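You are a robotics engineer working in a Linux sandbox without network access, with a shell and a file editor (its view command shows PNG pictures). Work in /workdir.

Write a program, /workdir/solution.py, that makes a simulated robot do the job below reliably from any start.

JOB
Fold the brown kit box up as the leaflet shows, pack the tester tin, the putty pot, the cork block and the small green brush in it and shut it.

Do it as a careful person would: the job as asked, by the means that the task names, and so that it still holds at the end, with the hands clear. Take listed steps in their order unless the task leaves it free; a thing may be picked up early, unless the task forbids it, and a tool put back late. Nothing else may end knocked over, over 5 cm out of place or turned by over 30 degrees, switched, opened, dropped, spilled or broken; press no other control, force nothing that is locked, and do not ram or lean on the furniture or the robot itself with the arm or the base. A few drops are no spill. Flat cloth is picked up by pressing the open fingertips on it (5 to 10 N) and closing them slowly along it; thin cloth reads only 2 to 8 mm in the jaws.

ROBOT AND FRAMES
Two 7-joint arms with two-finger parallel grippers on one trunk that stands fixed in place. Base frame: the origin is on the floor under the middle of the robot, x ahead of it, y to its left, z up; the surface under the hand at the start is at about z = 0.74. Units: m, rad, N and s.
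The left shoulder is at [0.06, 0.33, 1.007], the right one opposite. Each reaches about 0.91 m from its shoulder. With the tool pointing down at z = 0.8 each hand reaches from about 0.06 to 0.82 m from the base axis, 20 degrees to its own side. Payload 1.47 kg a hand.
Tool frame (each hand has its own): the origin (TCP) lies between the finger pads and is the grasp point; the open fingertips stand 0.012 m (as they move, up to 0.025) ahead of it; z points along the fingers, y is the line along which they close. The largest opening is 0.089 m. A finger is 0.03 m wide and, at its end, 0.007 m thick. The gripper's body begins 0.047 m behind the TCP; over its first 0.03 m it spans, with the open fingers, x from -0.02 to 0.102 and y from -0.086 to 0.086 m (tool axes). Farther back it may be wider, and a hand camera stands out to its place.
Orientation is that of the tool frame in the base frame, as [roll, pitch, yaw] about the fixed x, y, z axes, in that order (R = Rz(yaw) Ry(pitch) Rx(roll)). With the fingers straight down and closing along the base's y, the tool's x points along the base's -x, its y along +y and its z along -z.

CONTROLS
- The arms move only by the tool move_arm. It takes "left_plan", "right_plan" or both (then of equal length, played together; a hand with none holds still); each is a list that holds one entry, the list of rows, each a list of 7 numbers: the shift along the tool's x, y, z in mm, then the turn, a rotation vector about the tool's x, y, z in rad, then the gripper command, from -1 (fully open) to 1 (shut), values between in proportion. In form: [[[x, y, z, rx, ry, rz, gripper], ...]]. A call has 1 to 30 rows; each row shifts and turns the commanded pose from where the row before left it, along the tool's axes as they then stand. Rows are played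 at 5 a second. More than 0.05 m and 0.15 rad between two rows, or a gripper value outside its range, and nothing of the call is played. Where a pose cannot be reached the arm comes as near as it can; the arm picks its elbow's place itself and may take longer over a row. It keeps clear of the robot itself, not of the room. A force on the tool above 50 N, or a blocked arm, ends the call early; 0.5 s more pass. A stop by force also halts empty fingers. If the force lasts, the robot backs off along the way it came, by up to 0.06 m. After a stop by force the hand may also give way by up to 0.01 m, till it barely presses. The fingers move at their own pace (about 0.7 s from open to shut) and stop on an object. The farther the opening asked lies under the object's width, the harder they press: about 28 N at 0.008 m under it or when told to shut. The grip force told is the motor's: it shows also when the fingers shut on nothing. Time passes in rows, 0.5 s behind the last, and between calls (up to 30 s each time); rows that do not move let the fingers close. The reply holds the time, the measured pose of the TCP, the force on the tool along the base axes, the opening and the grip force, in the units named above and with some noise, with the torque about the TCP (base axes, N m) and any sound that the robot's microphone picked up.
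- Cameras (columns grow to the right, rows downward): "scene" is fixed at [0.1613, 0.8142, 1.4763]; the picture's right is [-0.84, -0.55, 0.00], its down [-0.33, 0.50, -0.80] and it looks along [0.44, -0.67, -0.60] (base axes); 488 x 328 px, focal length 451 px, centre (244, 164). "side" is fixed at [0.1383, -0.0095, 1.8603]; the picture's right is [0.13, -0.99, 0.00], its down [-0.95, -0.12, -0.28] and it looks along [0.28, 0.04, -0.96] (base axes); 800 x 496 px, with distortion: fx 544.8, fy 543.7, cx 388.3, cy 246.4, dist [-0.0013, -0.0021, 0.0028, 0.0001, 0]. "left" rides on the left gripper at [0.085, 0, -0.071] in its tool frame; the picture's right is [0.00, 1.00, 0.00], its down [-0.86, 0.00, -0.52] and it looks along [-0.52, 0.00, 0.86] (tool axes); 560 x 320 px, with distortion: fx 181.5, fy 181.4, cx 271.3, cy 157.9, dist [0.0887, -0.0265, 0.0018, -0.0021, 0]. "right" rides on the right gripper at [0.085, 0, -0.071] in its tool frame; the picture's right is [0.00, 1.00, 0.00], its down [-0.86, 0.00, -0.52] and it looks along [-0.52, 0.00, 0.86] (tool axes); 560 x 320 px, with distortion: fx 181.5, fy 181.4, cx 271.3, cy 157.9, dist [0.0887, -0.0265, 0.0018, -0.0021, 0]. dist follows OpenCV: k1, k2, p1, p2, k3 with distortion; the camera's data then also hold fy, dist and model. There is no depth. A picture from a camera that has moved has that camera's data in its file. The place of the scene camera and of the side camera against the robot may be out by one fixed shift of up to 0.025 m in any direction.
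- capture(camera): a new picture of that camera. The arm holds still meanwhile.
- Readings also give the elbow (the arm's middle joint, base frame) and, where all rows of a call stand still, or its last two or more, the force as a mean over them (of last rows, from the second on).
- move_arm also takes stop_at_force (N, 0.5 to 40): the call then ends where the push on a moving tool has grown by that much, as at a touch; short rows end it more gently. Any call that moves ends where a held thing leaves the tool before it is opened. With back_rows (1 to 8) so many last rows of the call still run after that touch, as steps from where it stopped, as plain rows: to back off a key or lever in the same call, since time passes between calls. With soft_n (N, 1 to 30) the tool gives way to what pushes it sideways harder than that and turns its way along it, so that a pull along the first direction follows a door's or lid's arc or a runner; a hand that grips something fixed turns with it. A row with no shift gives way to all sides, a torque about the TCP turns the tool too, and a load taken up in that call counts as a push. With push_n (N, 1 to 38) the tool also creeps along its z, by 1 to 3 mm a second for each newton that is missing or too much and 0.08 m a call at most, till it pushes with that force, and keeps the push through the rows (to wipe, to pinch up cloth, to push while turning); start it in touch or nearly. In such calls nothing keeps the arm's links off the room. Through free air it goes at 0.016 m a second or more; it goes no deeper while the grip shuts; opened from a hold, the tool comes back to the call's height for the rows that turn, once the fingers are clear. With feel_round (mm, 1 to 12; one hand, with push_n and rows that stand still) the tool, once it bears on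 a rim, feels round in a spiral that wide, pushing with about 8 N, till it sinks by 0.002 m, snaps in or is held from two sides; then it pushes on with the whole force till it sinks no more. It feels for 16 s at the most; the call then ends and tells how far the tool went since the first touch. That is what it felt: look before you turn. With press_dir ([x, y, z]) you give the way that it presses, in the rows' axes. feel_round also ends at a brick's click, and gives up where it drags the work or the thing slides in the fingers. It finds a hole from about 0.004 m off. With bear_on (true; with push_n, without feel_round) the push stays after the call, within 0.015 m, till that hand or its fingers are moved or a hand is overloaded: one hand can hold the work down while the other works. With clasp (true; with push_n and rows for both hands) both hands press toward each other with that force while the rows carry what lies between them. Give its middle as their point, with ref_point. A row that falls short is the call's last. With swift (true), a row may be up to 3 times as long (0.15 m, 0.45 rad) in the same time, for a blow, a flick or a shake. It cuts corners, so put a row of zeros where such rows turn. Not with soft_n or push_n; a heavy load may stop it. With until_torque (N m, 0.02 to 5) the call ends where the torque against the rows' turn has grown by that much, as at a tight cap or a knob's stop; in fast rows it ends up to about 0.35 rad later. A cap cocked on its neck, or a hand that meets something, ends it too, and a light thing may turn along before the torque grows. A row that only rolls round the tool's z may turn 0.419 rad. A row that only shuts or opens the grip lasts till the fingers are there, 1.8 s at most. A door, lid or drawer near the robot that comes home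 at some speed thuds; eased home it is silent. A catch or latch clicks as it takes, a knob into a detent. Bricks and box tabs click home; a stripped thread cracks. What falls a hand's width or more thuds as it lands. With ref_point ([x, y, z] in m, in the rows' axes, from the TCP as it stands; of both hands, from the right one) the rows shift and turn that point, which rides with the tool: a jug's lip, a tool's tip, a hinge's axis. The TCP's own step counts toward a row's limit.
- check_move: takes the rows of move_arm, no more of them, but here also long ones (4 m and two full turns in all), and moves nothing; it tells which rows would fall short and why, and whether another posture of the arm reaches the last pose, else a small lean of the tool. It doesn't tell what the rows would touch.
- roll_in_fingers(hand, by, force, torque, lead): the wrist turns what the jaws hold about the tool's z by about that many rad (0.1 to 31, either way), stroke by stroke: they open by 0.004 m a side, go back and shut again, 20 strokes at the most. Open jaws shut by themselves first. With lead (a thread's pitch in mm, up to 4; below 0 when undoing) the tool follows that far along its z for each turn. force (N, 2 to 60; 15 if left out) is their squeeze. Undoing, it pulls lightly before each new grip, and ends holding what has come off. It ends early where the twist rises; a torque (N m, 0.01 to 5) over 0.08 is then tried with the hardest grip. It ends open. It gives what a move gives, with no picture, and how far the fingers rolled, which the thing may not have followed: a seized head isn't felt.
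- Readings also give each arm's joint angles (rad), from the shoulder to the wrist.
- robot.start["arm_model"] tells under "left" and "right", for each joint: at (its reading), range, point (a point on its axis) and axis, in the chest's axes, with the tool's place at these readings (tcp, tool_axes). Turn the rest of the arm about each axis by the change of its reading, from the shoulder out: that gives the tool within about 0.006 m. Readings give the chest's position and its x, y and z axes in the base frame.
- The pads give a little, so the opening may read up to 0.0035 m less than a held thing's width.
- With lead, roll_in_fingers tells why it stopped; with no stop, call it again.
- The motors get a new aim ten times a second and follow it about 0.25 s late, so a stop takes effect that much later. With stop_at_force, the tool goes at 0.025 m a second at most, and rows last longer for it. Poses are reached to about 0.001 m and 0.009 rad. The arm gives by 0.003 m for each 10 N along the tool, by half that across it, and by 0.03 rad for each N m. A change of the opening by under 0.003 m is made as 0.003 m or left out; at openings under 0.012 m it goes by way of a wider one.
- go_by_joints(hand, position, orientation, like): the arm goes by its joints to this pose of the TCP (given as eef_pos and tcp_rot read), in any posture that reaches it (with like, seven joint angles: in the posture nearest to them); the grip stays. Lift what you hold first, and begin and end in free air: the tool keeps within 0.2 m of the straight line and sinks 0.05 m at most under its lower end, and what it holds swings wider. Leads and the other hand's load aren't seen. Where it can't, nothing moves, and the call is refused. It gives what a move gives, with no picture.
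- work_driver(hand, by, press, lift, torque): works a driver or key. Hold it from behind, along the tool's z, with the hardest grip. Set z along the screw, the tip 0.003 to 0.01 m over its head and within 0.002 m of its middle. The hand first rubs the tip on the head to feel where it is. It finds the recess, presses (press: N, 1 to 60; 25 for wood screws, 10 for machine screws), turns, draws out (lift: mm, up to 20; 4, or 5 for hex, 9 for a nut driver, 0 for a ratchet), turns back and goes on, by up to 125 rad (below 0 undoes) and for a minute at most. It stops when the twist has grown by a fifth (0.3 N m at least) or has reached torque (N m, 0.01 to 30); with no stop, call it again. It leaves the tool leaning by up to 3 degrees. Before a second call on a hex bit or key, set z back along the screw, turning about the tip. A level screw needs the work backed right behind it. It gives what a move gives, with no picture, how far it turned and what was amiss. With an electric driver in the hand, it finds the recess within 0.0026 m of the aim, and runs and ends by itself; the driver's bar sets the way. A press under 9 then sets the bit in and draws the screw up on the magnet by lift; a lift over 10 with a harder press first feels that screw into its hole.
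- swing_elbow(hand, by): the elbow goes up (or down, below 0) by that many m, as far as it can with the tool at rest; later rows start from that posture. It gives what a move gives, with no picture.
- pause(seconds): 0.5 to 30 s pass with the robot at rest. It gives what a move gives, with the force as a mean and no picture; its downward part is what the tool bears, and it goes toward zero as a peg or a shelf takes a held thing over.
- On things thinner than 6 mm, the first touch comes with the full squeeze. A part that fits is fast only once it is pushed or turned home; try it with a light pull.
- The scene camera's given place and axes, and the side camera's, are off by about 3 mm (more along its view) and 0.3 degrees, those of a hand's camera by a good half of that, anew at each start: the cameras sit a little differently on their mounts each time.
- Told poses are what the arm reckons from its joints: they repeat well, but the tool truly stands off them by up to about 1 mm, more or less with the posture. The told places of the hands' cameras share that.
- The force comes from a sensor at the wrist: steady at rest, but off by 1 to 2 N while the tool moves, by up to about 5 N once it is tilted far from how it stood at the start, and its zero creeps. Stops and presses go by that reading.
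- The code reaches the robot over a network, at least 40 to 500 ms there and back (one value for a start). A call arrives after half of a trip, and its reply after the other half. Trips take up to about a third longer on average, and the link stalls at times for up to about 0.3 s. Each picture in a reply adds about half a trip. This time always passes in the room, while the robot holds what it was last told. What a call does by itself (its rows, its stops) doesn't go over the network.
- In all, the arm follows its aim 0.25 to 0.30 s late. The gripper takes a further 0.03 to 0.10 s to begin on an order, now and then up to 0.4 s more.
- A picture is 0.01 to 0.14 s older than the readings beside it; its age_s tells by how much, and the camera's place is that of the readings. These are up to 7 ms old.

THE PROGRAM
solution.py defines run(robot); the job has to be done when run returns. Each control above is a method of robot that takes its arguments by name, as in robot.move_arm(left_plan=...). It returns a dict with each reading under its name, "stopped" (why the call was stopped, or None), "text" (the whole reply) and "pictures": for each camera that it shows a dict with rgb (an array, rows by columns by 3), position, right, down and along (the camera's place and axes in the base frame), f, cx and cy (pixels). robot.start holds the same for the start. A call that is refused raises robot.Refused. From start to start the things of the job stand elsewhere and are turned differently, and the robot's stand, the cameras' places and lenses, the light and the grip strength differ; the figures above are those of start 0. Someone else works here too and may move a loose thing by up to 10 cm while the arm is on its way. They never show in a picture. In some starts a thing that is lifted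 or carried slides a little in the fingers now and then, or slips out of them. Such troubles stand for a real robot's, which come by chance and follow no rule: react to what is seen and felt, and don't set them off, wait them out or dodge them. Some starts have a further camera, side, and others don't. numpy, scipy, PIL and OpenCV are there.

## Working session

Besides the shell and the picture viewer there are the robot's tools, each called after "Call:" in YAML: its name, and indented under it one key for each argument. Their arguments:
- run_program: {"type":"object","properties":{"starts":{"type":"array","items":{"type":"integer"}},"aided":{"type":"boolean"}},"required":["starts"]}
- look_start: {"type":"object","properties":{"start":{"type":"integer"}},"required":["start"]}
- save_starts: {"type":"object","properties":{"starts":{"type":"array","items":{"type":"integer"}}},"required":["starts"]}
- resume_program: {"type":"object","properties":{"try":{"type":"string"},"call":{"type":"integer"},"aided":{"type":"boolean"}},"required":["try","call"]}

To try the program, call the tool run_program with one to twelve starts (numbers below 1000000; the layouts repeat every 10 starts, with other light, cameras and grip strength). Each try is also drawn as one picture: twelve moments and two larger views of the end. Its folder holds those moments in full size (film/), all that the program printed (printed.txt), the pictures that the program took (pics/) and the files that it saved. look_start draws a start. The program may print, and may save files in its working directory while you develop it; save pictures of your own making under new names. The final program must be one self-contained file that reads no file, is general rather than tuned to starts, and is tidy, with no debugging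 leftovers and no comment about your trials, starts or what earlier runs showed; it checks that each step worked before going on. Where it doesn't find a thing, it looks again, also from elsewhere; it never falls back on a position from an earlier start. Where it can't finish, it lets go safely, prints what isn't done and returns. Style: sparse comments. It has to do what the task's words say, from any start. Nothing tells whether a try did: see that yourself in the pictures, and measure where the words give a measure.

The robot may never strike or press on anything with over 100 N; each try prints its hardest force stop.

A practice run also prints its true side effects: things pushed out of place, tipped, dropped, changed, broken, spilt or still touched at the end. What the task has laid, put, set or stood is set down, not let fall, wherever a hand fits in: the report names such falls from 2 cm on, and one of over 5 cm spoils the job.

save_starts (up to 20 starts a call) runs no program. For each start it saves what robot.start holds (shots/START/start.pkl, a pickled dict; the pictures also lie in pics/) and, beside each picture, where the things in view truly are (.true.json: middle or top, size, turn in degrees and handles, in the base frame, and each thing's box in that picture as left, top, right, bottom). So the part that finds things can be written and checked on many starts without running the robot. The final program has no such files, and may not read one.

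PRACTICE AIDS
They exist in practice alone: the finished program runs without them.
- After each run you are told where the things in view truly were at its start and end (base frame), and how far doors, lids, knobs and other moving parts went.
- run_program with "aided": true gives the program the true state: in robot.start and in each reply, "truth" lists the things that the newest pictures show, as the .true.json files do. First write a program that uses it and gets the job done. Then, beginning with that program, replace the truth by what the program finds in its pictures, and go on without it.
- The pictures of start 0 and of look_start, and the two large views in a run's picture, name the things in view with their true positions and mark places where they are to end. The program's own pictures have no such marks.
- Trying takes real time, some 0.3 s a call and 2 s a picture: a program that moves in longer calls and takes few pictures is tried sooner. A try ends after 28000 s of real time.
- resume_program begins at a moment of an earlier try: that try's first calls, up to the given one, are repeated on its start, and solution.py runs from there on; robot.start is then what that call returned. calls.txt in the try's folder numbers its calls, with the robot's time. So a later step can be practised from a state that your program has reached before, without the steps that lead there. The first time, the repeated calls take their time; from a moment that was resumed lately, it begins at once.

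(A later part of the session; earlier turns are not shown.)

```bash
cd /workdir && wc -l src/*.py && cat src/d_job.py
```

```text
  329 src/a_robot.py
  103 src/b_model.py
  339 src/c_see.py
  735 src/d_job.py
  105 src/z_aid.py
  115 src/z_dev.py
 1726 total


class Crease:
    """Poses of the fingertips' leading edge in the plane across a crease: u outward from it, z up."""

    def __init__(self, foot, out, R):
        self.foot, self.out, self.R = foot, out, R

    def at(self, u, z):
        return touch(self.foot + self.out * u + UP * z, self.R, self.out)

    def arc(self, angle, radius, below=0):
        """At the rim of a panel of this radius, or that far below the rim."""
        return self.at(*(A([0, CARD / 2]) + radius * ray(angle) + CARD / 2 * ray(angle - 90)
                         - below * ray(max(angle, 90))))

    def load(self, angle, squeeze, turning):
        u, z = turning * ray(angle + 90) - squeeze * ray(angle)
        return self.out * u + UP * z

    def settle(self, tcp, radius):
        """Shifts the crease so that the hand, where it stands, is at the rim of the flat panel."""
        off = tcp - self.at(radius, 0)[0]
        self.foot = self.foot + self.out * (off @ self.out) + UP * off[2]


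class Job:
    HOVER = 115

    def __init__(self, robot):
        self.H = Hands(robot)
        self.B = Frame(500, 0, 0)
        self.angles = dict.fromkeys(PANELS, 0.0)
        self.things = {}
        self.leaflet = np.zeros((0, 3))
        self.free = self.tin_hand = None
        self.stances, self.astray = {h: (0,) for h in HANDS}, False

    # Finding the box and the things

    def survey(self, panels=(), needed=()):
        """Looks over the whole table, from more places until the box and the needed things are found."""
        H, views = self.H, []
        self.go_home()
        H.take_postures({h: (0,) for h in HANDS})
        poses = grid_points(np.arange(320, 681, 12), np.arange(-264, 265, 12), np.arange(-50, 51, 5))
        places = grid_points(np.arange(280, 761, 8), np.arange(-520, 521, 8))
        for (x, y, z, turn), least in zip(LOOKOUTS, (None, 0.68, 0.62, 0.55)):
            H.move({h: [(A([x, SIGN[h] * y, z]), facing(h, turn), 0)] for h in HANDS})
            views += [H.look(h) for h in HANDS]
            if least is None:
                continue
            fit, missing = find_box(views, self.B.pose, self.angles, panels, poses), ['box']
            if fit.support() > 0.1:
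                self.B, self.angles, self.leaflet = Frame(*fit.pose), fit.angles, find_leaflet(views)
                seen = [name for name in PATCHES if self.sees(views, name, places, least)]
                missing = [name for name in needed if name not in seen]
            if not missing:
                return
        raise Hitch('not found: ' + ', '.join(missing))

    def sees(self, views, name, places, least):
        behind = places[:, None] - self.leaflet[:, :2]
        places = places[~((behind[..., 0] > -15) & (abs(behind[..., 1]) < 15)).any(1)]
        solids = [self.B.world(points[points[:, 2] > 24]) for points in panel_points(self.angles)]
        solids += [thing_solid(other, place) for other, place in self.things.items() if other != name]
        place, clarity = find_thing([view.without(solids) for view in views], name, places, self.things.get(name))
        if clarity > least:
            self.things[name] = place
        return clarity > least

    def locate(self, panels, thing):
        """Looks from where the hands are; tells whether that was enough."""
        views = [self.H.look(h) for h in HANDS]
        fit = find_box(views, self.B.pose, self.angles, panels, around(self.B.pose, 108, 24, (9, 9, 4)))
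        clear, B = fit.support() > (0.15 if thing else 0.1), Frame(*fit.pose)
        if clear and (not thing or B.distance(self.B) > 15):
            self.B, self.angles = B, fit.angles
        if thing:
            return self.sees(views, thing, self.things[thing].o[:2] + grid_points(*[np.arange(-140, 141, 8)] * 2), 0.66)
        return clear

    # Getting about

    def upright(self, h, turn, x, y, lean=0):
        """Fingers down, turned against the box as nearly as the wrist allows, leaning to the hand's own side."""
        turn = np.clip(turn + SIGN[h] * self.B.yaw, *turn_range(h, self.B.p(x, y)))
        return rot(self.B.d(-SIGN[h], 0), lean) @ facing(h, turn)

    def aside(self, h, y, opening=0):
        """Out of the other hand's way, with a good view of the box."""
        return tip(self.B.p(50, SIGN[h] * y, 170), self.upright(h, 170, 50, SIGN[h] * y), opening)

    def travel(self, goals):
        H, ways = self.H, {}
        for h, goal in goals.items():
            ways[h] = H.rise(h, min(self.HOVER, goal[0][2] - TABLE - 24))
            via = A([420, self.B.o[1] + SIGN[h] * 175, TABLE + 175])
            ways[h] += H.swing(h, (ways[h][-1][0], H.aim[h][1]), goal, via)
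        H.move(ways, swift=True)
        if H.adrift:
            H.anchor()
            H.move({h: [goal] for h, goal in goals.items()})

    def stand(self, stances):
        """The joints drift as the hands go about; the next step begins from these postures with room to move."""
        self.stances, self.astray = stances, True

    def go_home(self):
        """Low hands go up along straight lines as far as they can, and the rest of the way by their joints."""
        if min(self.H.pose(h)[0][2] for h in HANDS) < TABLE + 215:
            try:
                self.travel({h: home(h, stance[0], 0) for h, stance in self.stances.items()})
            except Hitch:
                self.back_off()
        self.H.take_postures(self.stances)
        self.astray = False

    def hover(self, goals, panels=(), thing=None):
        """Brings the hands over their work and looks; follows the box or the thing if it has moved."""
        for _ in range(4):
            box, place = self.B, self.things.get(thing)
            self.travel(goals())
            if not self.locate(panels, thing):
                self.survey(panels, [thing] if thing else [])
                self.H.take_postures(self.stances)
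                self.travel(goals())
            if box.distance(self.B) < 20 and (not thing or norm(place.o - self.things[thing].o) < 25):
                return
        raise Hitch('it keeps moving')

    def step(self, what, look, done, work=None, tries=3):
        """Looks, and works until a look shows that it is done."""
        for n in range(tries + 1):
            try:
                if self.astray:
                    self.go_home()
                look()
                if done():
                    return
                if n < tries:
                    work()
            except Hitch as hitch:
                print(f'{what}: {hitch}')
                self.back_off()
                self.astray = True
        raise Unfinished(what)

    def back_off(self):
        """Takes the load off both hands, lets go and lifts them."""
        H = self.H
        openings = {h: min(OPEN, H.width(h) + 20) if H.width(h) > 1.5 else None for h in HANDS}
        with suppress(Hitch):
            H.move({h: [(*H.pose(h), openings[h]), STAY, STAY] for h in HANDS}, slipping=True)
        for _ in range(3):
            with suppress(Hitch):
                H.move({h: H.rise(h, self.HOVER) for h in HANDS})
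                return H.anchor()

    def clutter(self, but=None):
        return np.vstack([np.zeros((0, 3))] + [thing_outline(n, p) for n, p in self.things.items() if n != but])

    def room(self, poses, patch, margin=25):
        return np.minimum(gaps(poses, self.clutter(), patch), gaps(poses, self.leaflet, patch) - margin)

    def standing_leaflet(self):
        return np.vstack([self.leaflet + z * A([0.3, 0, 1]) for z in range(20, 261, 30)])

    def clear_turn(self, h, x, y):
        """The camera ahead, or turned inward as far as the leaflet demands."""
        for turn in (180, 165, 150):
            pose = tip(self.B.p(x, y), self.upright(h, turn, x, y))
            if np.min(hand_gap(pose, self.standing_leaflet()), initial=99) > 25:
                return turn
        return 135

    def finger_room(self, poses, h, rim, places):
        """Room for a finger beside the rim, at each of these places along it."""
        return A([self.room(poses, (x - 19, x + 19, SIGN[h] * rim, SIGN[h] * (rim + 28)), 40) for x in places])

    def finger_place(self, h, rim, places):
        room = self.finger_room(self.B.pose[None], h, rim, places)[:, 0]
        return places[np.argmax(np.minimum(room, 10))]

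    # Folding

    def holder(self, h, x, y, turn=180, lean=25, height=0):
        """The hand that holds the card down, at a height over its spot."""
        R = self.upright(h, turn, x, SIGN[h] * y, lean)
        return tip(self.B.p(x, SIGN[h] * y, CARD) - R[:, 2] * height / cosd(lean), R)

    def hold_down(self, h, spot, force, brace=(0, 0)):
        loads = (-UP * force / 6, -UP * force / 2, -UP * force, self.B.d(*brace) - UP * force)
        return ([self.holder(h, *spot, height=z) for z in LANDING]
                + [self.H.pressing(h, self.holder(h, *spot), f) for f in loads])

    def meet_rim(self, h, C, radius, holding):
        """Slides a finger over the table against the rim of a flat panel."""
        H = self.H

        def on_table(u, push=0, down=3):
            return H.pressing(h, C.at(radius + u, 0), -C.out * push - down * UP)

        H.move({h: [C.at(radius + 9, z) for z in LANDING] + [on_table(8, 0, f) for f in (2, 5, 10, 10, 10)], **holding})
        if H.force(h)[2] < 4:
            raise Brink('there is no table beside the rim')
        H.move({h: [on_table(*k) for k in ((8,), (7,), (3,), (0, 2), (0, 7))] + [STAY]})
        for more in (-2.5, -5, -7.5):
            if H.force(h) @ C.out > 3.5:
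                break
            H.move({h: [on_table(more, 7), STAY]})
        expect(H.force(h) @ C.out > 2.5 and H.pose(h)[0][2] < C.at(0, 2.5)[0][2], 'the rim was not felt')
        C.settle(H.pose(h)[0], radius)

    def bend(self, h, name, C, radius, over, seconds, holding, eased):
        """Lifts a panel's rim by friction, gets under it and bends it so far that it springs back to its place."""
        H = self.H

        def lift(t):
            load = C.load(t, np.interp(t, [0, 5, 42], [11, 16, 16]), np.interp(t, [0, 3, 20], [0.3, 1, 3.8]))
            return H.pressing(h, C.arc(t, radius), load)

        def push(t):
            load = C.load(t, np.interp(t, [20, 45, 85], [7.5, 6.5, 0]), np.interp(t, [18, 35, 100], [1.2, 4, 3.2]))
            return H.pressing(h, C.arc(t, radius, 8), load)

        start = self.angles[name] - 8
        if start < 22:
            self.meet_rim(h, C, radius, holding)
            H.move({h: [lift(t) for t in (0, 0, 2, 5, 9, 15, 23, 32, 42)]})
            expect(H.force(h) @ C.out > 2.5, 'the rim slipped')
            ways, start = [C.arc(30, radius), C.arc(20, radius + 5), C.arc(18, radius + 5, 8)], 18
        else:
            outside = C.arc(start, radius + 6, 8)
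            H.move({h: [(outside[0] + UP * 50, *outside[1:]), outside], **holding})
            ways = []
        ways += [C.arc(start, radius + 1, 8)] + [push(t) for t in (19, 24, 32, 44, 58, *span(58, over, 15)) if t > start]
        H.move({h: ways, OTHER[h]: [STAY] * (len(ways) - 1) + [eased]})
        if seconds:
            H.wait(seconds)
        H.move({h: [C.arc(t, radius, 8) for t in span(over, 0.55 * over, 18)] + [C.arc(0.48 * over, radius + 14)]})

    def fold_panel(self, h, name, crease, spot, radius, over, seconds, rest):
        """crease() is where the finger works, spot() the holder's place, rest the angles after springing back."""
        o, out = OTHER[h], A(PANELS[name][2])
        bent = []

        def across():
            rim = A(crease()) + (radius + 16) * out
            turn = 270 if out[0] else self.clear_turn(h, *rim)
            return Crease(self.B.p(*crease()), self.B.d(*out), self.upright(h, turn, *rim))

        def goals():
            return {h: across().at(radius + 10, self.HOVER), o: self.holder(o, *spot(), height=self.HOVER)}

        def work():
            more = 8 if bent and self.angles[name] > 0.6 * rest[name] else 0
            holding = {o: self.hold_down(o, spot(), 27, 7 * out)}
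            eased = self.H.pressing(o, self.holder(o, *spot()), -8 * UP)
            self.bend(h, name, across(), radius, min(over + more, 166), seconds and seconds + more, holding, eased)
            self.angles.update(rest)
            bent.append(name)

        self.step(f'folding the {name}', lambda: self.hover(goals, (name,)),
                  lambda: bent and self.angles[name] > rest[name] - 19, work, tries=4)
        self.angles.update(rest)

    def fold_side(self, h):
        def x():
            return self.finger_place(h, 156, (0, 15, -15, 30, -30, 45, -45))

        self.fold_panel(h, h + ' side', lambda: (x(), SIGN[h] * 106.5), lambda: (x(), 25), radius=49, over=157,
                        seconds=10, rest={h + ' side': 91, h + ' front ear': -26, h + ' back ear': -26})

    def fold_wing(self, h):
        def x():
            return self.finger_place(h, 144, (200, 212, 190, 224, 234))

        self.fold_panel(h, h + ' wing', lambda: (x(), SIGN[h] * 102), lambda: (x() - 5, 22), radius=41.5, over=160,
                        seconds=8, rest={h + ' wing': 94})

    def fold_flap(self, h):
        self.fold_panel(h, 'flap', lambda: (268.5, SIGN[h] * 12), lambda: (178, 22, 205, 22), radius=40.5, over=108,
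                        seconds=0, rest={'flap': 53})

    def fold_ears(self, h):
        s, o, spot = SIGN[h], OTHER[h], (30, 22)
        ears = {1: h + ' back ear', -1: h + ' front ear'}
        turn = self.clear_turn(h, 115, s * 142)

        def beside(x, y, z=28):
            return tip(self.B.p(x, s * y, z), self.upright(h, turn, 0, s * 130))

        def on_ear(end, t, gap=0):
            along, normal = A([end * cosd(t), -s * sind(t)]), A([end * sind(t), s * cosd(t)])
            point = A([end * 73.2, s * 109]) + 44 * along + (CARD / 2 + gap) * normal
            return touch(self.B.p(*point, 20), beside(0, 0)[1], self.B.d(*normal))

        def goals():
            return {h: beside(20, 142, self.HOVER), o: self.holder(o, *spot, height=self.HOVER)}

        def work():
            self.H.move({h: [beside(20, 142, z) for z in (75, 45, 28)], o: self.hold_down(o, spot, 22)})
            for end, name in ears.items():
                if self.angles[name] < 72:
                    self.H.move({h: [beside(end * 112, 142)]
                                 + [on_ear(end, t) for t in (0, 15, 35, 55, 75, 90, 105, 125, 145, 165)]})
                    self.H.wait(1.5)
                    self.H.move({h: [on_ear(end, t) for t in (145, 125, 105)] + [on_ear(end, 86, 6), beside(end * 100, 142)]})
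                    self.angles[name] = 88
            self.H.move({h: [beside(-45, y) for y in (142, 122, 113, 113, 138)]})

        self.step(f'folding the {h} ears', lambda: self.hover(goals, tuple(ears.values())),
                  lambda: min(self.angles[n] for n in ears.values()) > 72, work)
< truncated lines 323-436 >
... (poses - self.B.pose), patch))
        return poses, cost

    def place_inland(self):
        x, y, yaw = self.B.pose
        poses, cost = self.candidates([x + 35], [(-180, 130, -110, 110), (130, 309, -144, 144)], 0.6 * yaw)
        return Frame(*poses[np.argmin(cost + 0.3 * abs(poses[:, 1] - y))])

    def place_for_lid(self):
        s = SIGN[self.free]
        poses, cost = self.candidates(np.arange(340, 451, 10), [(-78, 130, -110, 110), (130, 309, -144, 144)], 2 * s)
        rim = poses[:, :2] + 325 * ray(poses[:, 2]).T
        cost += 5 * np.maximum(0, norm(rim - A([60, s * 318])) - 685) + 1.5 * abs(poses[:, 0] - 395)
        for h in HANDS:
            cost += 10 * np.maximum(0, 10 - self.finger_room(poses, h, 144, (190, 212, 234)).max(0))
        return Frame(*poses[np.argmin(cost)])

    def place_for_packing(self):
        poses, cost = self.candidates(np.arange(440, 491, 10), [(-78, 300, -112, 112)], 2 * SIGN[self.free])
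        cost += abs(poses[:, 0] - 467) + np.maximum(0, 50 - self.room(poses, (-78, 260, -110, 110)))
        return Frame(*poses[np.argmin(cost)])

    def astride_front(self, h, z, opening):
        return self.astride(h, -73.2, 55, z, opening)

    def astride_side(self, h, z, opening):
        return tip(self.B.p(10, SIGN[h] * 106.5, z), self.upright(h, 180, 10, SIGN[h] * 106.5), opening)

    def slide(self, choose, h, grip):
        H, o = self.H, OTHER[h]
        goal = []

        def goals():
            return {h: grip(h, self.HOVER, 34), o: self.aside(o, 130)}

        def work():
            B = self.B
            goal[:] = [choose()]
            H.move({h: [grip(h, z, 34) for z in (75, 50, 22)] + [(None, None, 0), STAY, STAY]})
            expect(0.7 < H.width(h) < 15, 'the wall is not between the fingers')
            frames = [Frame(*(B.pose + k * k * (3 - 2 * k) * (goal[0].pose - B.pose))) for k in span(0, 1, 0.125)]
            ways = {k: [(F.world(B.local(H.aim[k][0])), F.R @ B.R.T @ H.aim[k][1], None) for F in frames] for k in HANDS}
            ways[h] += [STAY, (None, None, 30), STAY, STAY]
            H.move(ways)
            self.B = goal[0]

        self.step('sliding the box', lambda: self.hover(goals), lambda: goal and self.B.distance(goal[0]) < 20, work)

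    # Raising the back wall and shutting the lid

    def raise_back(self, h):
        """Pinches the flap and carries it round the back wall's crease."""
        H, s, o, spot = self.H, SIGN[h], OTHER[h], (-25, 25, 10, 22)

        def on_flap(wall, lid, opening, away=0, z=21, pull=0):
            total = wall + lid
            x, z0 = A([76.5, CARD / 2]) + 49 * ray(wall) + (142.5 + pull) * ray(total)
            R = self.upright(h, 90, 268, s * 15, 50)
            Q = rot(self.B.d(0, -1), 0.55 * total)
            return tip(self.B.p(x, s * 15, z0) + Q @ (UP * (z - CARD / 2) - R[:, 2] * away), Q @ R, opening)

        def goals():
            above = self.aside(h, 170) if self.angles['back wall'] > 15 else on_flap(0, 0, 74, 140)
            return {h: above, o: self.holder(o, *spot, height=self.HOVER)}

        def work():
            rest = self.angles['back wall'], self.angles['lid']
            H.move({h: [on_flap(*rest, 74, away, 16) for away in (100, 60, 20, 0, 0, 0)], o: self.hold_down(o, spot, 24)})
            H.move({h: [on_flap(*rest, opening, 0, z) for opening, z in ((55, 19), (35, 21), (15, 21), (0, 21), (0, 21))]})
            walls = [t for t in (1, 4, 10, *range(18, 91, 8)) if t > rest[0]]
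            H.move({h: [on_flap(t, min(8, 0.7 * t), 0, pull=2.5) for t in walls]})
            H.wait(2)
            H.move({h: [on_flap(t, 3, 0, pull=1) for t in (84, 76, 68, 60, 52, 44)]})
            H.move({h: [on_flap(42, 2, 50, away) for away in (0, 0, 0, 35, 70)], o: H.rise(o, 75)})
            self.angles.update({'back wall': 39.0, 'lid': 2.0})

        self.step('raising the back wall', lambda: self.hover(goals, ('back wall',)),
                  lambda: self.angles['back wall'] > 28, work)

    def on_wall_top(self, h, z, x=-84):
        B, s = self.B, SIGN[h]
        R = rot(B.d(-s, 0), 15) @ rot(B.d(0, -1), 25) @ self.upright(h, 0, -84, s * 25)
        return tip(B.p(x, s * 25, z - CARD), R)

    def shut(self, h):
        H, s, o = self.H, SIGN[h], OTHER[h]
        presses = []

        def swung():
            return self.angles['back wall'] + self.angles['lid']

        def goals():
            x = 60 if swung() > 150 else 150
            return {h: tip(self.B.p(x, s * 190, 150), self.upright(h, 180, x, s * 190, 20)), o: self.on_wall_top(o, 130)}

        def work():
            if swung() > 150:
                H.move({o: [self.on_wall_top(o, z, -50) for z in 48 + LANDING]})
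                H.wait(3)
                H.move({o: H.rise(o, 100)})
                presses.append(o)
            else:
                self.swing_lid(h)
                self.tuck_flap(h)
            self.angles.update(zip(LID, USUAL_STATES[LID][-1]))
            H.wait(4)

        self.step('shutting the lid', lambda: self.hover(goals, LID), lambda: swung() > (168 if presses else 175), work, tries=4)

    def swing_lid(self, h):
        """One hand holds the front wall down, this one pushes the lid over from behind."""
        H, B, s, o = self.H, self.B, SIGN[h], OTHER[h]
        C = Crease(B.p(76.5, s * 55), B.d(1, 0), self.upright(h, 180, 150, s * 55, 20))

        def on_lid(wall, lid, below, force=0, gap=0):
            total = wall + lid
            u, z = (A([gap, CARD / 2]) + 49 * ray(wall) + 144.4 * ray(total) + CARD / 2 * ray(total - 90)
                    - below * ray(max(total, 90)))
            return H.pressing(h, C.at(u, z), C.load(total, 0, force))

        start = min(32, self.angles['back wall'] - 6)
        behind = on_lid(start, 0, 54, gap=16)[0]
        H.move({o: [self.on_wall_top(o, z) for z in 51.5 + LANDING]
                + [H.pressing(o, self.on_wall_top(o, 51.5), -force * UP) for force in (4, 10, 20)],
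                h: [(behind + B.d(0, s * 135, 70), C.R, 0)]})
        expect(H.force(o)[2] > 10, 'the front wall was not felt')
        H.move({h: [(behind + B.d(0, s * y, z), C.R, 0) for y, z in ((80, 45), (0, 35), (0, 0))]})
        ways = [on_lid(*k) for k in ((start, 0, 54), (38, 0, 51), (46, 2, 46), (54, 6, 40), (64, 9, 33), (74, 10, 26), (84, 10, 20))]
        for angles in ((12, 20, 30, 38), (43, 47), (52, 58)):
            H.move({h: ways + [on_lid(90, t, 22 + t / 3, 2) for t in angles]})
            expect(norm(H.force(h)) < 12, 'the lid is caught')
            ways = []

    def tuck_flap(self, h):
        """This hand backs the box up and eases the lid down while the other bends the flap in behind the front wall."""
        H, B, s, o = self.H, self.B, SIGN[h], OTHER[h]
        front = Crease(B.p(76.5, -s * 15), B.d(-1, 0), H.aim[o][1])

        def on_flap(total, flap, force=0, gap=0):
            n = ray(total + flap + 90)
            x, z = A([0, 50.4]) + 143 * ray(total) + 21 * ray(total + flap) - (3 + gap) * n
            return H.pressing(o, front.at(-x, z), B.d(force * n[0], 0, force * n[1]))

        def straddle(total, back=0, up=0):
            """One finger is behind the back wall, the other on the lid."""
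            R = rot(B.d(0, 1), 193 - total) @ self.upright(h, 270, 40, s * 20)
            return tip(B.p(77.9 + back, s * 20, 32 + up) + 43 * B.d(cosd(total - 13), 0, sind(total - 13)), R, 86)

        def on_top(z):
            return touch(B.p(-50, -s * 15, z), front.R, UP)

        H.move({o: H.rise(o, 0) + [front.at(185, 75), front.at(185, 125), front.at(170, 145), on_flap(148, 53, gap=18),
                                   STAY, on_flap(148, 53, gap=5), on_flap(151, 56, 1), on_flap(153, 60, 2)]})
        H.move({h: [(H.aim[h][0] + B.d(30, 0, 35), None, None), straddle(154, 22, 50), STAY]}, swift=True)
        H.move({h: [straddle(154, *k) for k in ((20, 22), (10, 10), (3, 3), (0, 0))]}, slipping=True)
        for stages in (((154, 72, 3.5), (156, 85, 5), (158, 96, 6), (160, 104, 6.5)), ((164, 102, 6), (167.5, 100, 6))):
            H.move({o: [on_flap(*k) for k in stages],
                    h: [H.pressing(h, straddle(k[0] + 1), B.d(-k[2], 0, -4)) for k in stages]}, slipping=True)
        H.move({h: [H.pressing(h, straddle(172), B.d(-2, 0, -5))]}, slipping=True)
        H.move({o: [front.at(150, 66), front.at(160, 75), front.at(155, 100), on_top(88)]}, slipping=True)
        H.move({o: [on_top(z) for z in (72, 62, 55, 51, 49.5)], h: [straddle(172)]}, slipping=True)
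        H.wait(4)
        H.move({h: [straddle(172, *k) for k in ((4, 2), (12, 10), (20, 70))]}, slipping=True)
        H.move({o: H.rise(o, 100)})

    # Packing

    def spot(self, name):
        """Where a thing is to lie in the box, and the hand's turn that puts it there."""
        s = SIGN[self.tin_hand]
        return {'tester tin': (-6, s * 64, 90), 'putty pot': (-6, -s * 66, 90),
                'cork block': (-17, -s * 2, 180), 'small green brush': (47, 0, 90)}[name]

    def packed(self, name):
        x, y, _ = self.B.local(thing_outline(name, self.things[name])).T
        return x.min() > -61 and x.max() < 72 and abs(y).max() < 98

    def grasp(self, h, name):
        """The grip on a thing that keeps the hand best clear of everything else."""
        _, _, height, width, along = THINGS[name]
        place = self.things[name]
        point = place.p(along, 0, max(2.5, height - 14) + (CARD if self.packed(name) else 0))
        low, high = turn_range(h, point)
        if is_round(name):
            turns = np.arange(low + 20, 240, 15)
        else:
            turns = (SIGN[h] * place.yaw - low) % 180 + low + A([0, 180])
            turns = turns[turns < high]
        obstacles = np.vstack([self.clutter(name), self.B.world(np.vstack(panel_points(self.angles))), self.standing_leaflet()])
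        grips = []
        for turn in turns:
            for spare in (26, 17):
                grip = (*tip(point, facing(h, turn), width)[:2], width + spare)
                crowding = np.maximum(0, 12 - np.sort(hand_gap(grip, obstacles))[:5]).sum()
                grips.append((crowding + 0.04 * abs(turn - 120) - 0.2 * spare, grip))
        return min(grips, key=lambda g: g[0])[1]

    def pack(self, name):
        H, width = self.H, THINGS[name][3]
        chosen = {}

        def goals():
            y = self.B.local(self.things[name].o)[1]
            h = chosen['hand'] if chosen and abs(y) < 110 else 'left' if y > 0 else 'right'
            p, R, _ = H.aim[h] if chosen.get('laid') else self.grasp(h, name)
            chosen.update(hand=h, laid=False)
            return {h: (A([p[0], p[1], TABLE + 135]), R, OPEN), OTHER[h]: self.aside(OTHER[h], 230, OPEN)}

        def work():
            h = chosen['hand']
            chosen['set_down'] = False
            p, R, w = self.grasp(h, name)
            H.move({h: H.swing(h, H.aim[h], (p + 75 * UP, R, w)) + [(p + 30 * UP, R, w), (p, R, w)]})
            H.move({h: [(p, R, width + 8), (p, R, width - 7), STAY, STAY]})
            expect(self.holds(h, name), 'the grip missed')
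            try:
                self.carry(h, name, p)
            except Hitch:
                if self.holds(h, name):
                    up = H.rise(h, 72)
                    H.move({h: up + H.swing(h, (up[-1][0], up[0][1]), (p + 68 * UP, R, None))
                            + [(p + z * UP, R, None) for z in (20, 1)]})
                raise
            chosen.update(laid=True, set_down=True)

        self.step(f'packing the {name}', lambda: self.hover(goals, thing=name),
                  lambda: chosen.get('set_down') and self.packed(name), work, tries=6)

    def holds(self, h, name):
        return abs(self.H.width(h) - THINGS[name][3] + 1) < 5 and self.H.read[h + '_grip_force'] > 5

    def carry(self, h, name, start):
        H, B = self.H, self.B
        x, y, turn = self.spot(name)
        R = self.upright(h, turn, x, y)
        held = H.aim[h][1].T @ (start - self.things[name].o)
        low = B.p(x, y, 0 if self.packed(name) else CARD) + R @ held + 0.3 * UP
        up = (start + 68 * UP, H.aim[h][1], None)
        H.move({h: [(start + 20 * UP, None, None), up]})
        expect(self.holds(h, name), 'it slipped out')
        beside = (B.p(min(x, 0), SIGN[h] * 170, up[0][2] - TABLE), R, None)
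        H.move({h: H.swing(h, up, beside) + [(low + 66 * UP, R, None)]})
        expect(self.holds(h, name), 'it slipped out')
        H.move({h: [(low + z * UP, R, None) for z in (*LANDING, 0, 0)]})
        H.move({h: [(None, None, H.width(h) + 11), STAY, STAY, (low + 30 * UP, R, None), (low + 70 * UP, R, None)]})
        self.things[name] = Frame(*B.p(x, y)[:2], self.things[name].yaw + heading(R[:, 0]) - heading(up[1][:, 0]))

    # The stages of the job

    def find_all(self):
        self.step('looking over the table', lambda: self.survey(needed=THINGS), lambda: True, tries=1)
        self.free = 'left' if len(self.leaflet) and self.leaflet[:, 1].mean() < self.B.o[1] else 'right'

    def outer_hand(self):
        """The hand on the side toward which the lid points."""
        return 'left' if self.B.yaw > 0 else 'right'

    def fold_tray(self):
        first = self.outer_hand()
        second = OTHER[first]
        self.stand({h: (180,) for h in HANDS})
        self.fold_side(first)
        self.fold_side(second)
        self.fold_ears(second)
        self.fold_ears(first)
        self.stand({first: (240,), second: (180,)})
        self.fold_front(first)

    def fold_lid(self):
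        free, other = self.free, OTHER[self.free]
        self.slide(self.place_for_lid, OTHER[self.outer_hand()], self.astride_front)
        self.stand({free: (240,), other: (200,)})
        self.fold_flap(free)
        self.fold_wing(free)
        self.fold_wing(other)
        self.slide(self.place_for_packing, OTHER[self.outer_hand()], self.astride_front)
        self.stand({free: (90, ELBOW_WIDE), other: (20, ELBOW_WIDE)})
        self.raise_back(free)

    def pack_all(self):
        self.stand({h: (120,) for h in HANDS})
        self.tin_hand = 'left' if self.B.local(self.things['tester tin'].o)[1] > 0 else 'right'
        for name in THINGS:
            self.pack(name)

    def close(self):
        self.stand({self.free: (180,), OTHER[self.free]: (10, ELBOW_OUT)})
        self.shut(self.free)

    def withdraw(self):
        self.back_off()
        with suppress(Hitch):
            self.H.move({h: self.H.rise(h, 220) for h in HANDS})


def run(robot):
    job = Job(robot)
    stages = {'finding the box and the things': job.find_all, 'folding the tray': job.fold_tray,
              'folding the lid': job.fold_lid, 'packing': job.pack_all, 'shutting the box': job.close}
    try:
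        for name in list(stages):
            stages[name]()
            del stages[name]
        print('The box is folded, packed and shut.')
    except (Unfinished, robot.Refused) as trouble:
        print(f'Stopped at {trouble}. Not done: {", ".join(stages)}.')
    finally:
        job.withdraw()
```

```bash
cd /workdir && cat src/a_robot.py src/b_model.py; cat mk.sh; cat dev/ed.py
```

```text
"""Folds the kit box, packs the four things and shuts the lid. Lengths are in mm, angles in degrees."""
from contextlib import suppress
from copy import copy

import cv2
import numpy as np
from scipy import ndimage
from scipy.spatial import ConvexHull
from scipy.spatial.transform import Rotation

A = np.array
HANDS = ('left', 'right')
OTHER = {'left': 'right', 'right': 'left'}
SIGN = {'left': 1, 'right': -1}
UP = A([0.0, 0.0, 1.0])
TABLE = 740.0
OPEN = 88.8
STAY = (None, None, None)
LANDING = A([50, 22, 9, 4, 2])

# Postures of either arm with the hand at its home place.
ELBOW_UP = (0.43, -0.43, -0.01, 2.36, -0.01, 1.21, -2.72)
ELBOW_OUT = (-1.75, 0.65, 2.36, 2.34, -0.46, 1.33, -2.31)
ELBOW_WIDE = (-1.51, 0.84, 2.22, 2.32, -0.64, 1.45, -2.14)

# Places of either hand from which it sees the whole table: x, y to its own side, z, turn.
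LOOKOUTS = ((380, 190, 1000, 0), (420, 270, 960, 30), (340, 125, 960, 0), (490, 200, 1020, 20))


class Hitch(Exception):
    """A step went wrong and may be tried again."""


class Brink(Hitch):
    """The box lies too near the table's edge."""


class Unfinished(Exception):
    """A step could not be done."""


def expect(condition, otherwise):
    if not condition:
        raise Hitch(otherwise)


def norm(v):
    return np.linalg.norm(v, axis=-1)


def unit(v):
    return A(v, float) / np.linalg.norm(v)


def sind(a):
    return np.sin(np.radians(a))


def cosd(a):
    return np.cos(np.radians(a))


def ray(a):
    return A([cosd(a), sind(a)])


def heading(v):
    return np.degrees(np.arctan2(v[1], v[0]))


def wrap(a):
    return (a + 180) % 360 - 180


def span(a, b, step):
    return np.linspace(a, b, max(1, int(np.ceil(abs(b - a) / step))) + 1)[1:]


def turned(vector):
    return cv2.Rodrigues(A(vector, float))[0]


def rot(axis, angle):
    return turned(unit(axis) * np.radians(angle))


def rotvec(R):
    return Rotation.from_matrix(R).as_rotvec()


class Frame:
    """The box's axes: origin under the middle of its floor, x toward the lid, y left, z up."""

    def __init__(self, x, y, yaw):
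        self.pose = A([x, y, yaw], float)
        self.o = A([x, y, TABLE])
        self.yaw = yaw
        self.R = rot(UP, yaw)

    def p(self, x, y, z=0):
        return self.o + self.d(x, y, z)

    def d(self, x, y, z=0):
        return self.R @ A([x, y, z], float)

    def local(self, points):
        return (points - self.o) @ self.R

    def world(self, points):
        return points @ self.R.T + self.o

    def distance(self, other):
        return max(norm(self.p(x, 0) - other.p(x, 0)) for x in (-150, 250))


# The hands. A pose is (TCP, rotation, opening).

def facing(h, turn):
    """Fingers down; the camera is toward the robot at turn 0, inward at 90, ahead at 180."""
    x = A([-cosd(turn), -SIGN[h] * sind(turn), 0])
    return np.column_stack([x, np.cross(-UP, x), -UP])


def bearing(h, p):
    return heading([p[0] - 60, 330 - SIGN[h] * p[1]])


def turn_range(h, p):
    return 40 - bearing(h, p), 330 - bearing(h, p)


def home(h, turn, opening=None):
    return A([380.0, SIGN[h] * 190, 1000]), facing(h, turn), opening


def lean_and_roll(h, pose):
    """The tool's lean from the vertical, and about how far the wrist is rolled from its middle."""
    p, R = pose[:2]
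    axis = np.cross(-UP, R[:, 2])
    lean = axis / max(norm(axis), 1e-9) * np.arccos(np.clip(-R[2, 2], -1, 1))
    x = turned(-lean) @ R[:, 0]
    return lean, wrap(heading([-x[0], -SIGN[h] * x[1]]) + bearing(h, p) - 180)


def tip_depth(opening):
    return np.sqrt(54.7 ** 2 - (opening / 2 - 9.4) ** 2) - 29.5


def tip(point, R, opening=0.0):
    return point - R[:, 2] * tip_depth(opening), R, opening


def touch(point, R, normal):
    """The shut fingertips meet a face of this normal at the point."""
    side = np.clip(-4 * R.T @ normal, -1, 1)
    return tip(point - R @ A([15 * side[0], 6 * side[1], 0]), R)


def hand_gap(pose, points):
    """Distance of each point from the gripper."""
    p, R, w = pose
    x, y, z = ((points - p) @ R).T
    d = tip_depth(w)
    blocks = [(-15, 15, w / 2 + 8, d - 20, d), (-16, 16, w / 2 + 22, d - 45, d - 20),
              (-20, 20, w / 2 + 48, -77, d - 45), (20, 104, 30, -110, -47), (-55, 55, 55, -260, -77)]
    return np.min([norm(np.maximum(0, np.stack([np.maximum(x0 - x, x - x1), abs(y) - half,
                                                np.maximum(z0 - z, z - z1)], -1)))
                   for x0, x1, half, z0, z1 in blocks], axis=0)


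class Arm:
    """An arm's joints, and how far they give under a load."""
    JOINT_GIVE = A([0.92, 0.79, 1.12, 1.4, 4.8, 0.9, 14.6]) * 1e-3

    def __init__(self, model, chest):
        self.zero = A(model['at'])
        self.points = A(model['point']) + chest
        self.axes = A([unit(a) for a in model['axis']])

    def give(self, angles, point, along):
        """mm per N at a point of the tool."""
        R, t = np.eye(3), np.zeros(3)
        levers = []
        for p, axis, change in zip(self.points, self.axes, A(angles) - self.zero):
            levers.append(np.cross(R @ axis, point / 1000 - (R @ p + t)))
            Q = turned(axis * change)
            R, t = R @ Q, R @ (p - Q @ p) + t
        J = A(levers).T
        return 1000 * (J * self.JOINT_GIVE) @ J.T + 0.13 * np.eye(3) + 0.16 * np.outer(along, along)


class Hands:
    """Moves both arms through lists of poses and keeps the newest readings."""

    def __init__(self, robot):
        self.robot = robot
        self.read = dict(robot.start)
        self.reply = robot.start
        self.heard = ''
        self.adrift = False
        self.arm = {h: Arm(self.read['arm_model'][h], A(self.read['chest position'])) for h in HANDS}
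        self.aim = {h: (*self.pose(h), self.width(h)) for h in HANDS}

    def pose(self, h):
        return (A(self.read[h + '_eef_pos']) * 1000,
                Rotation.from_euler('xyz', self.read[h + '_tcp_rot']).as_matrix())

    def width(self, h):
        return self.read[h + '_grip_width'] * 1000

    def force(self, h):
        return A(self.reply.get(h + '_mean force', self.read[h + '_wrist_force']))

    def pressing(self, h, pose, force):
        """The aim at which the hand stands at the pose and pushes with the force."""
        p, R = self.pose(h)
        give = self.arm[h].give(self.read[h + '_joint angles'], p + 24 * R[:, 2], R[:, 2])
        return (pose[0] + give @ force, *pose[1:])

    def take(self, reply):
        self.read.update(reply)
        self.reply = reply
        self.heard += ' '.join(line for line in reply['text'].split('\n') if line.startswith('heard'))
        if reply['stopped']:
            self.lose_aim()
            raise Hitch(reply['stopped'])

    def lose_aim(self):
        self.aim = {h: (*self.pose(h), self.aim[h][2]) for h in HANDS}
        self.adrift = True

    def anchor(self):
        """With the hands free and at rest, their poses tell the commanded ones again."""
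        self.wait(1)
        self.lose_aim()
        self.adrift = False

    def wait(self, seconds):
        self.take(self.robot.pause(seconds=seconds))

    def look(self, h):
        picture = self.robot.capture(camera=h)['pictures'][h]
        return View(picture, h, {k: (*self.pose(k), self.width(k)) for k in HANDS})

    def track(self, h, ways, step, turn):
        p, R, w = self.aim[h]
        poses = []
        for q, Q, v in ways:
            q, Q, w = p if q is None else q, R if Q is None else Q, w if v is None else v
            change = rotvec(R.T @ Q)
            n = max(1, int(np.ceil(max(norm(q - p) / step, norm(change) / turn))))
            poses += [(p + (q - p) * i / n, R @ turned(change * i / n), w) for i in range(1, n + 1)]
            p, R = q, Q
        return poses

    def plan(self, h, track):
        p, R, _ = self.aim[h]
        rows = []
        for q, Q, w in track:
            grip = np.clip(1 - 2 * w / OPEN, -1, 1)
            rows.append([float(x) for x in (*(R.T @ (q - p)), *rotvec(R.T @ Q), grip)])
            p, R = q, Q
        return [rows]

    def move(self, ways, swift=False, slipping=False):
        """With slipping, it is no trouble if the card slides out of the fingers."""
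        if slipping:
            try:
                return self.move(ways, swift)
            except Hitch as hitch:
                expect('held thing' in str(hitch), hitch)
        step, turn = (80, 0.36) if swift else (45, 0.14)
        tracks = {h: self.track(h, poses, step, turn) for h, poses in ways.items()}
        n = max(map(len, tracks.values()))
        tracks = {h: t + t[-1:] * (n - len(t)) for h, t in tracks.items()}
        for i in range(0, n, 30):
            part = {h: t[i:i + 30] for h, t in tracks.items()}
            plans = {h + '_plan': self.plan(h, t) for h, t in part.items()}
            reply = self.robot.move_arm(**plans, **({'swift': True} if swift else {}))
            self.aim.update({h: t[-1] for h, t in part.items()})
            self.take(reply)
            if swift and max(map(self.lag, part)) > 3:
                self.wait(0.7)
            for h in HANDS:
                load = norm(self.force(h))
                twist = norm(rotvec(self.aim[h][1].T @ self.pose(h)[1]))
                if self.lag(h) > 7 + 0.8 * load or twist > 0.05 + 0.004 * load:
                    self.lose_aim()
                    raise Hitch(f'the {h} hand fell short')

    def lag(self, h):
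        return norm(self.pose(h)[0] - self.aim[h][0])

    def take_posture(self, h, turn, posture=ELBOW_UP):
        """Goes to the home place with the joints as in the posture."""
        p, R, _ = home(h, turn)
        like = [*posture[:6], float(posture[6] + np.radians(turn))]
        if np.max(abs(A(self.read[h + '_joint angles']) - like)) > 0.3 or norm(self.pose(h)[0] - p) > 20:
            self.take(self.robot.go_by_joints(hand=h, position=(p / 1000).tolist(), like=like,
                                              orientation=Rotation.from_matrix(R).as_euler('xyz').tolist()))
            self.aim[h] = (p, R, self.aim[h][2])

    def take_postures(self, stances):
        """An arm that finds the other in its way gets a second turn."""
        waiting = list(stances)
        for h in 2 * waiting:
            if h in waiting:
                with suppress(self.robot.Refused):
                    self.take_posture(h, *stances[h])
                    waiting.remove(h)

    def rise(self, h, height):
        """Takes the load off the hand and lifts it, with the fingertips to at least that height."""
        p, R = self.pose(h)
        lift = max(0, TABLE + height - p[2] - 24 * R[2, 2])
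        return [(p + UP, R, None), (p + UP * max(lift, 1), None, None)]

    def swing(self, h, start, goal, via=None):
        """Poses between two poses, rolling the way round that the wrist allows."""
        (lean0, roll0), (lean1, roll1) = lean_and_roll(h, start), lean_and_roll(h, goal)
        marks, points = [0, 1], [start[0], goal[0]]
        if via is not None and abs(roll1 - roll0) > 50:
            marks, points = [0, 0.25, 0.75, 1], [start[0], via, via, goal[0]]
        poses = []
        for k in span(0, 1, 1 if abs(roll1 - roll0) <= 50 else 0.25):
            p = A([np.interp(k, marks, c) for c in A(points).T])
            roll = roll0 + k * (roll1 - roll0)
            poses.append((p, turned(lean0 + k * (lean1 - lean0)) @ facing(h, roll + 180 - bearing(h, p)), goal[2]))
        return poses


# The box. Panel: parent, a point of its crease, the way from the crease to its free end, its flat outline.

CARD = 2.8


def mirrored(half):
    return half + [(x, -y) for x, y in half[::-1]]


def box_panels():
    panels = {
        'floor': (None, None, None, mirrored([(-76.5, 106.5), (76.5, 106.5)])),
        'front wall': ('floor', (-76.5, 0), (-1, 0), mirrored([(-125.6, 107), (-76.5, 107)])),
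        'wall top': ('front wall', (-125.6, 0), (-1, 0), mirrored([(-132.3, 105), (-125.6, 105)])),
        'inner wall': ('wall top', (-132.3, 0), (-1, 0), mirrored([(-180, 100.5), (-132.3, 103)])),
        'back wall': ('floor', (76.5, 0), (1, 0), mirrored([(76.5, 107), (125.5, 107)])),
        'lid': ('back wall', (125.5, 0), (1, 0), mirrored([(125.5, 102), (268.5, 102)])),
        'flap': ('lid', (268.5, 0), (1, 0), mirrored([(268.5, 96), (309, 86)])),
    }
    for h, s in SIGN.items():
        for name, parent, crease, out, outline in (
                ('side', 'floor', (0, 106.5), (0, 1), [(-73.2, 106.5), (-73.2, 155.5), (73.2, 155.5), (73.2, 106.5)]),
                ('front ear', h + ' side', (-73.2, 0), (-1, 0),
                 [(-73.2, 109), (-131.7, 111), (-131.7, 143), (-120, 154.5), (-73.2, 154.5)]),
                ('back ear', h + ' side', (73.2, 0), (1, 0), [(73.2, 109), (128, 111), (128, 154), (73.2, 154.5)]),
                ('wing', 'lid', (0, 102), (0, 1),
                 [(132, 102), (142, 122), (158, 136), (180, 143), (246, 143), (265, 102)])):
            panels[f'{h} {name}'] = (parent, (crease[0], s * crease[1]), (out[0], s * out[1]),
                                     [(x, s * y) for x, y in outline])
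    return panels


PANELS = box_panels()
FRONT = ('front wall', 'wall top', 'inner wall')
LID = ('back wall', 'lid', 'flap')
USUAL_STATES = {
    FRONT: [(0, 0, 0), (0, 15, 7), (15, 18, 12), (32, 20, 15), (50, 22, 18), (50, 40, 30), (50, 56, 40), (68, 70, 40),
            (88, 90, 30), (88, 90, 60), (90, 90, 90)],
    LID: [(40, 0, 53), (52, 8, 53), (52, 25, 55), (52, 40, 63), (60, 52, 63), (75, 55, 65), (88, 60, 70), (88, 78, 85),
          (88, 93, 86)],
}


def placements(angles):
    """Rotation and shift that take each panel from the flat sheet to where it is folded."""
    placed = {'floor': (np.eye(3), np.zeros(3))}
    for name, (parent, crease, out, _) in list(PANELS.items())[1:]:
        Q, c = rot(np.cross([*out, 0], UP), angles[name]), A([*crease, CARD / 2])
        R, t = placed[parent]
        placed[name] = (R @ Q, R @ (c - Q @ c) + t)
    return placed


def along_outline(corners, step):
    corners = A(corners, float)
    return np.vstack([a + np.outer(span(0, 1, step / max(norm(b - a), 1e-6)), b - a)
                      for a, b in zip(corners, np.roll(corners, -1, 0))])


OUTLINES = {name: np.insert(along_outline(panel[3], 12), 2, CARD / 2, 1) for name, panel in PANELS.items()}


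def panel_points(angles):
    return [OUTLINES[name] @ R.T + t for name, (R, t) in placements(angles).items()]


# The things: length, width, height, the width and the place along it where it is gripped.

THINGS = {'tester tin': (54, 54, 23, 54, 0), 'putty pot': (49, 49, 22, 49, 0),
          'cork block': (69, 43, 20, 43, 0), 'small green brush': (126, 25, 16, 18, -14)}


def is_round(name):
    return THINGS[name][0] == THINGS[name][1]


def thing_outline(name, place):
    length, width, height = THINGS[name][:3]
    if is_round(name):
        outline = ray(np.arange(0, 360, 20)).T * width / 2
    else:
        outline = along_outline(mirrored([(-length / 2, width / 2), (length / 2, width / 2)]), 10)
    return place.world(np.insert(outline, 2, height, 1))


def thing_solid(name, place):
    top = thing_outline(name, place)
    return np.vstack([top, top - THINGS[name][2] * UP])


def gaps(poses, points, patch):
    """For each pose (x, y, yaw) of the box, how far the nearest point is from a patch (x0, x1, y0, y1) of it."""
    if not len(points):
        return np.full(len(poses), 1e3)
    dx, dy = points[:, 0] - poses[:, :1], points[:, 1] - poses[:, 1:2]
    c, s = ray(poses[:, 2:])
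    x, y = c * dx + s * dy, c * dy - s * dx
    beyond_x = np.maximum(patch[0] - x, x - patch[1])
    beyond_y = np.maximum(min(patch[2:]) - y, y - max(patch[2:]))
    outside = np.hypot(np.maximum(beyond_x, 0), np.maximum(beyond_y, 0))
    return (outside + np.minimum(np.maximum(beyond_x, beyond_y), 0)).min(1)
#!/bin/bash
# mk.sh TAIL [RUNDIR CALL CODE]
cd /workdir
if [ -n "$2" ]; then R="('$2', $3, \"\"\"$4\"\"\")"; else R=None; fi
{ cat src/a_robot.py src/b_model.py src/c_see.py src/d_job.py; echo "RESUME = $R"; cat src/$1; } > solution.py
python3 -c "import ast;ast.parse(open('/workdir/solution.py').read())"
def sub(s,old,new):
    assert s.count(old)==1,(s.count(old),old)
    return s.replace(old,new)
def between(s,a,b): return s[s.index(a):s.index(b,s.index(a))]
```

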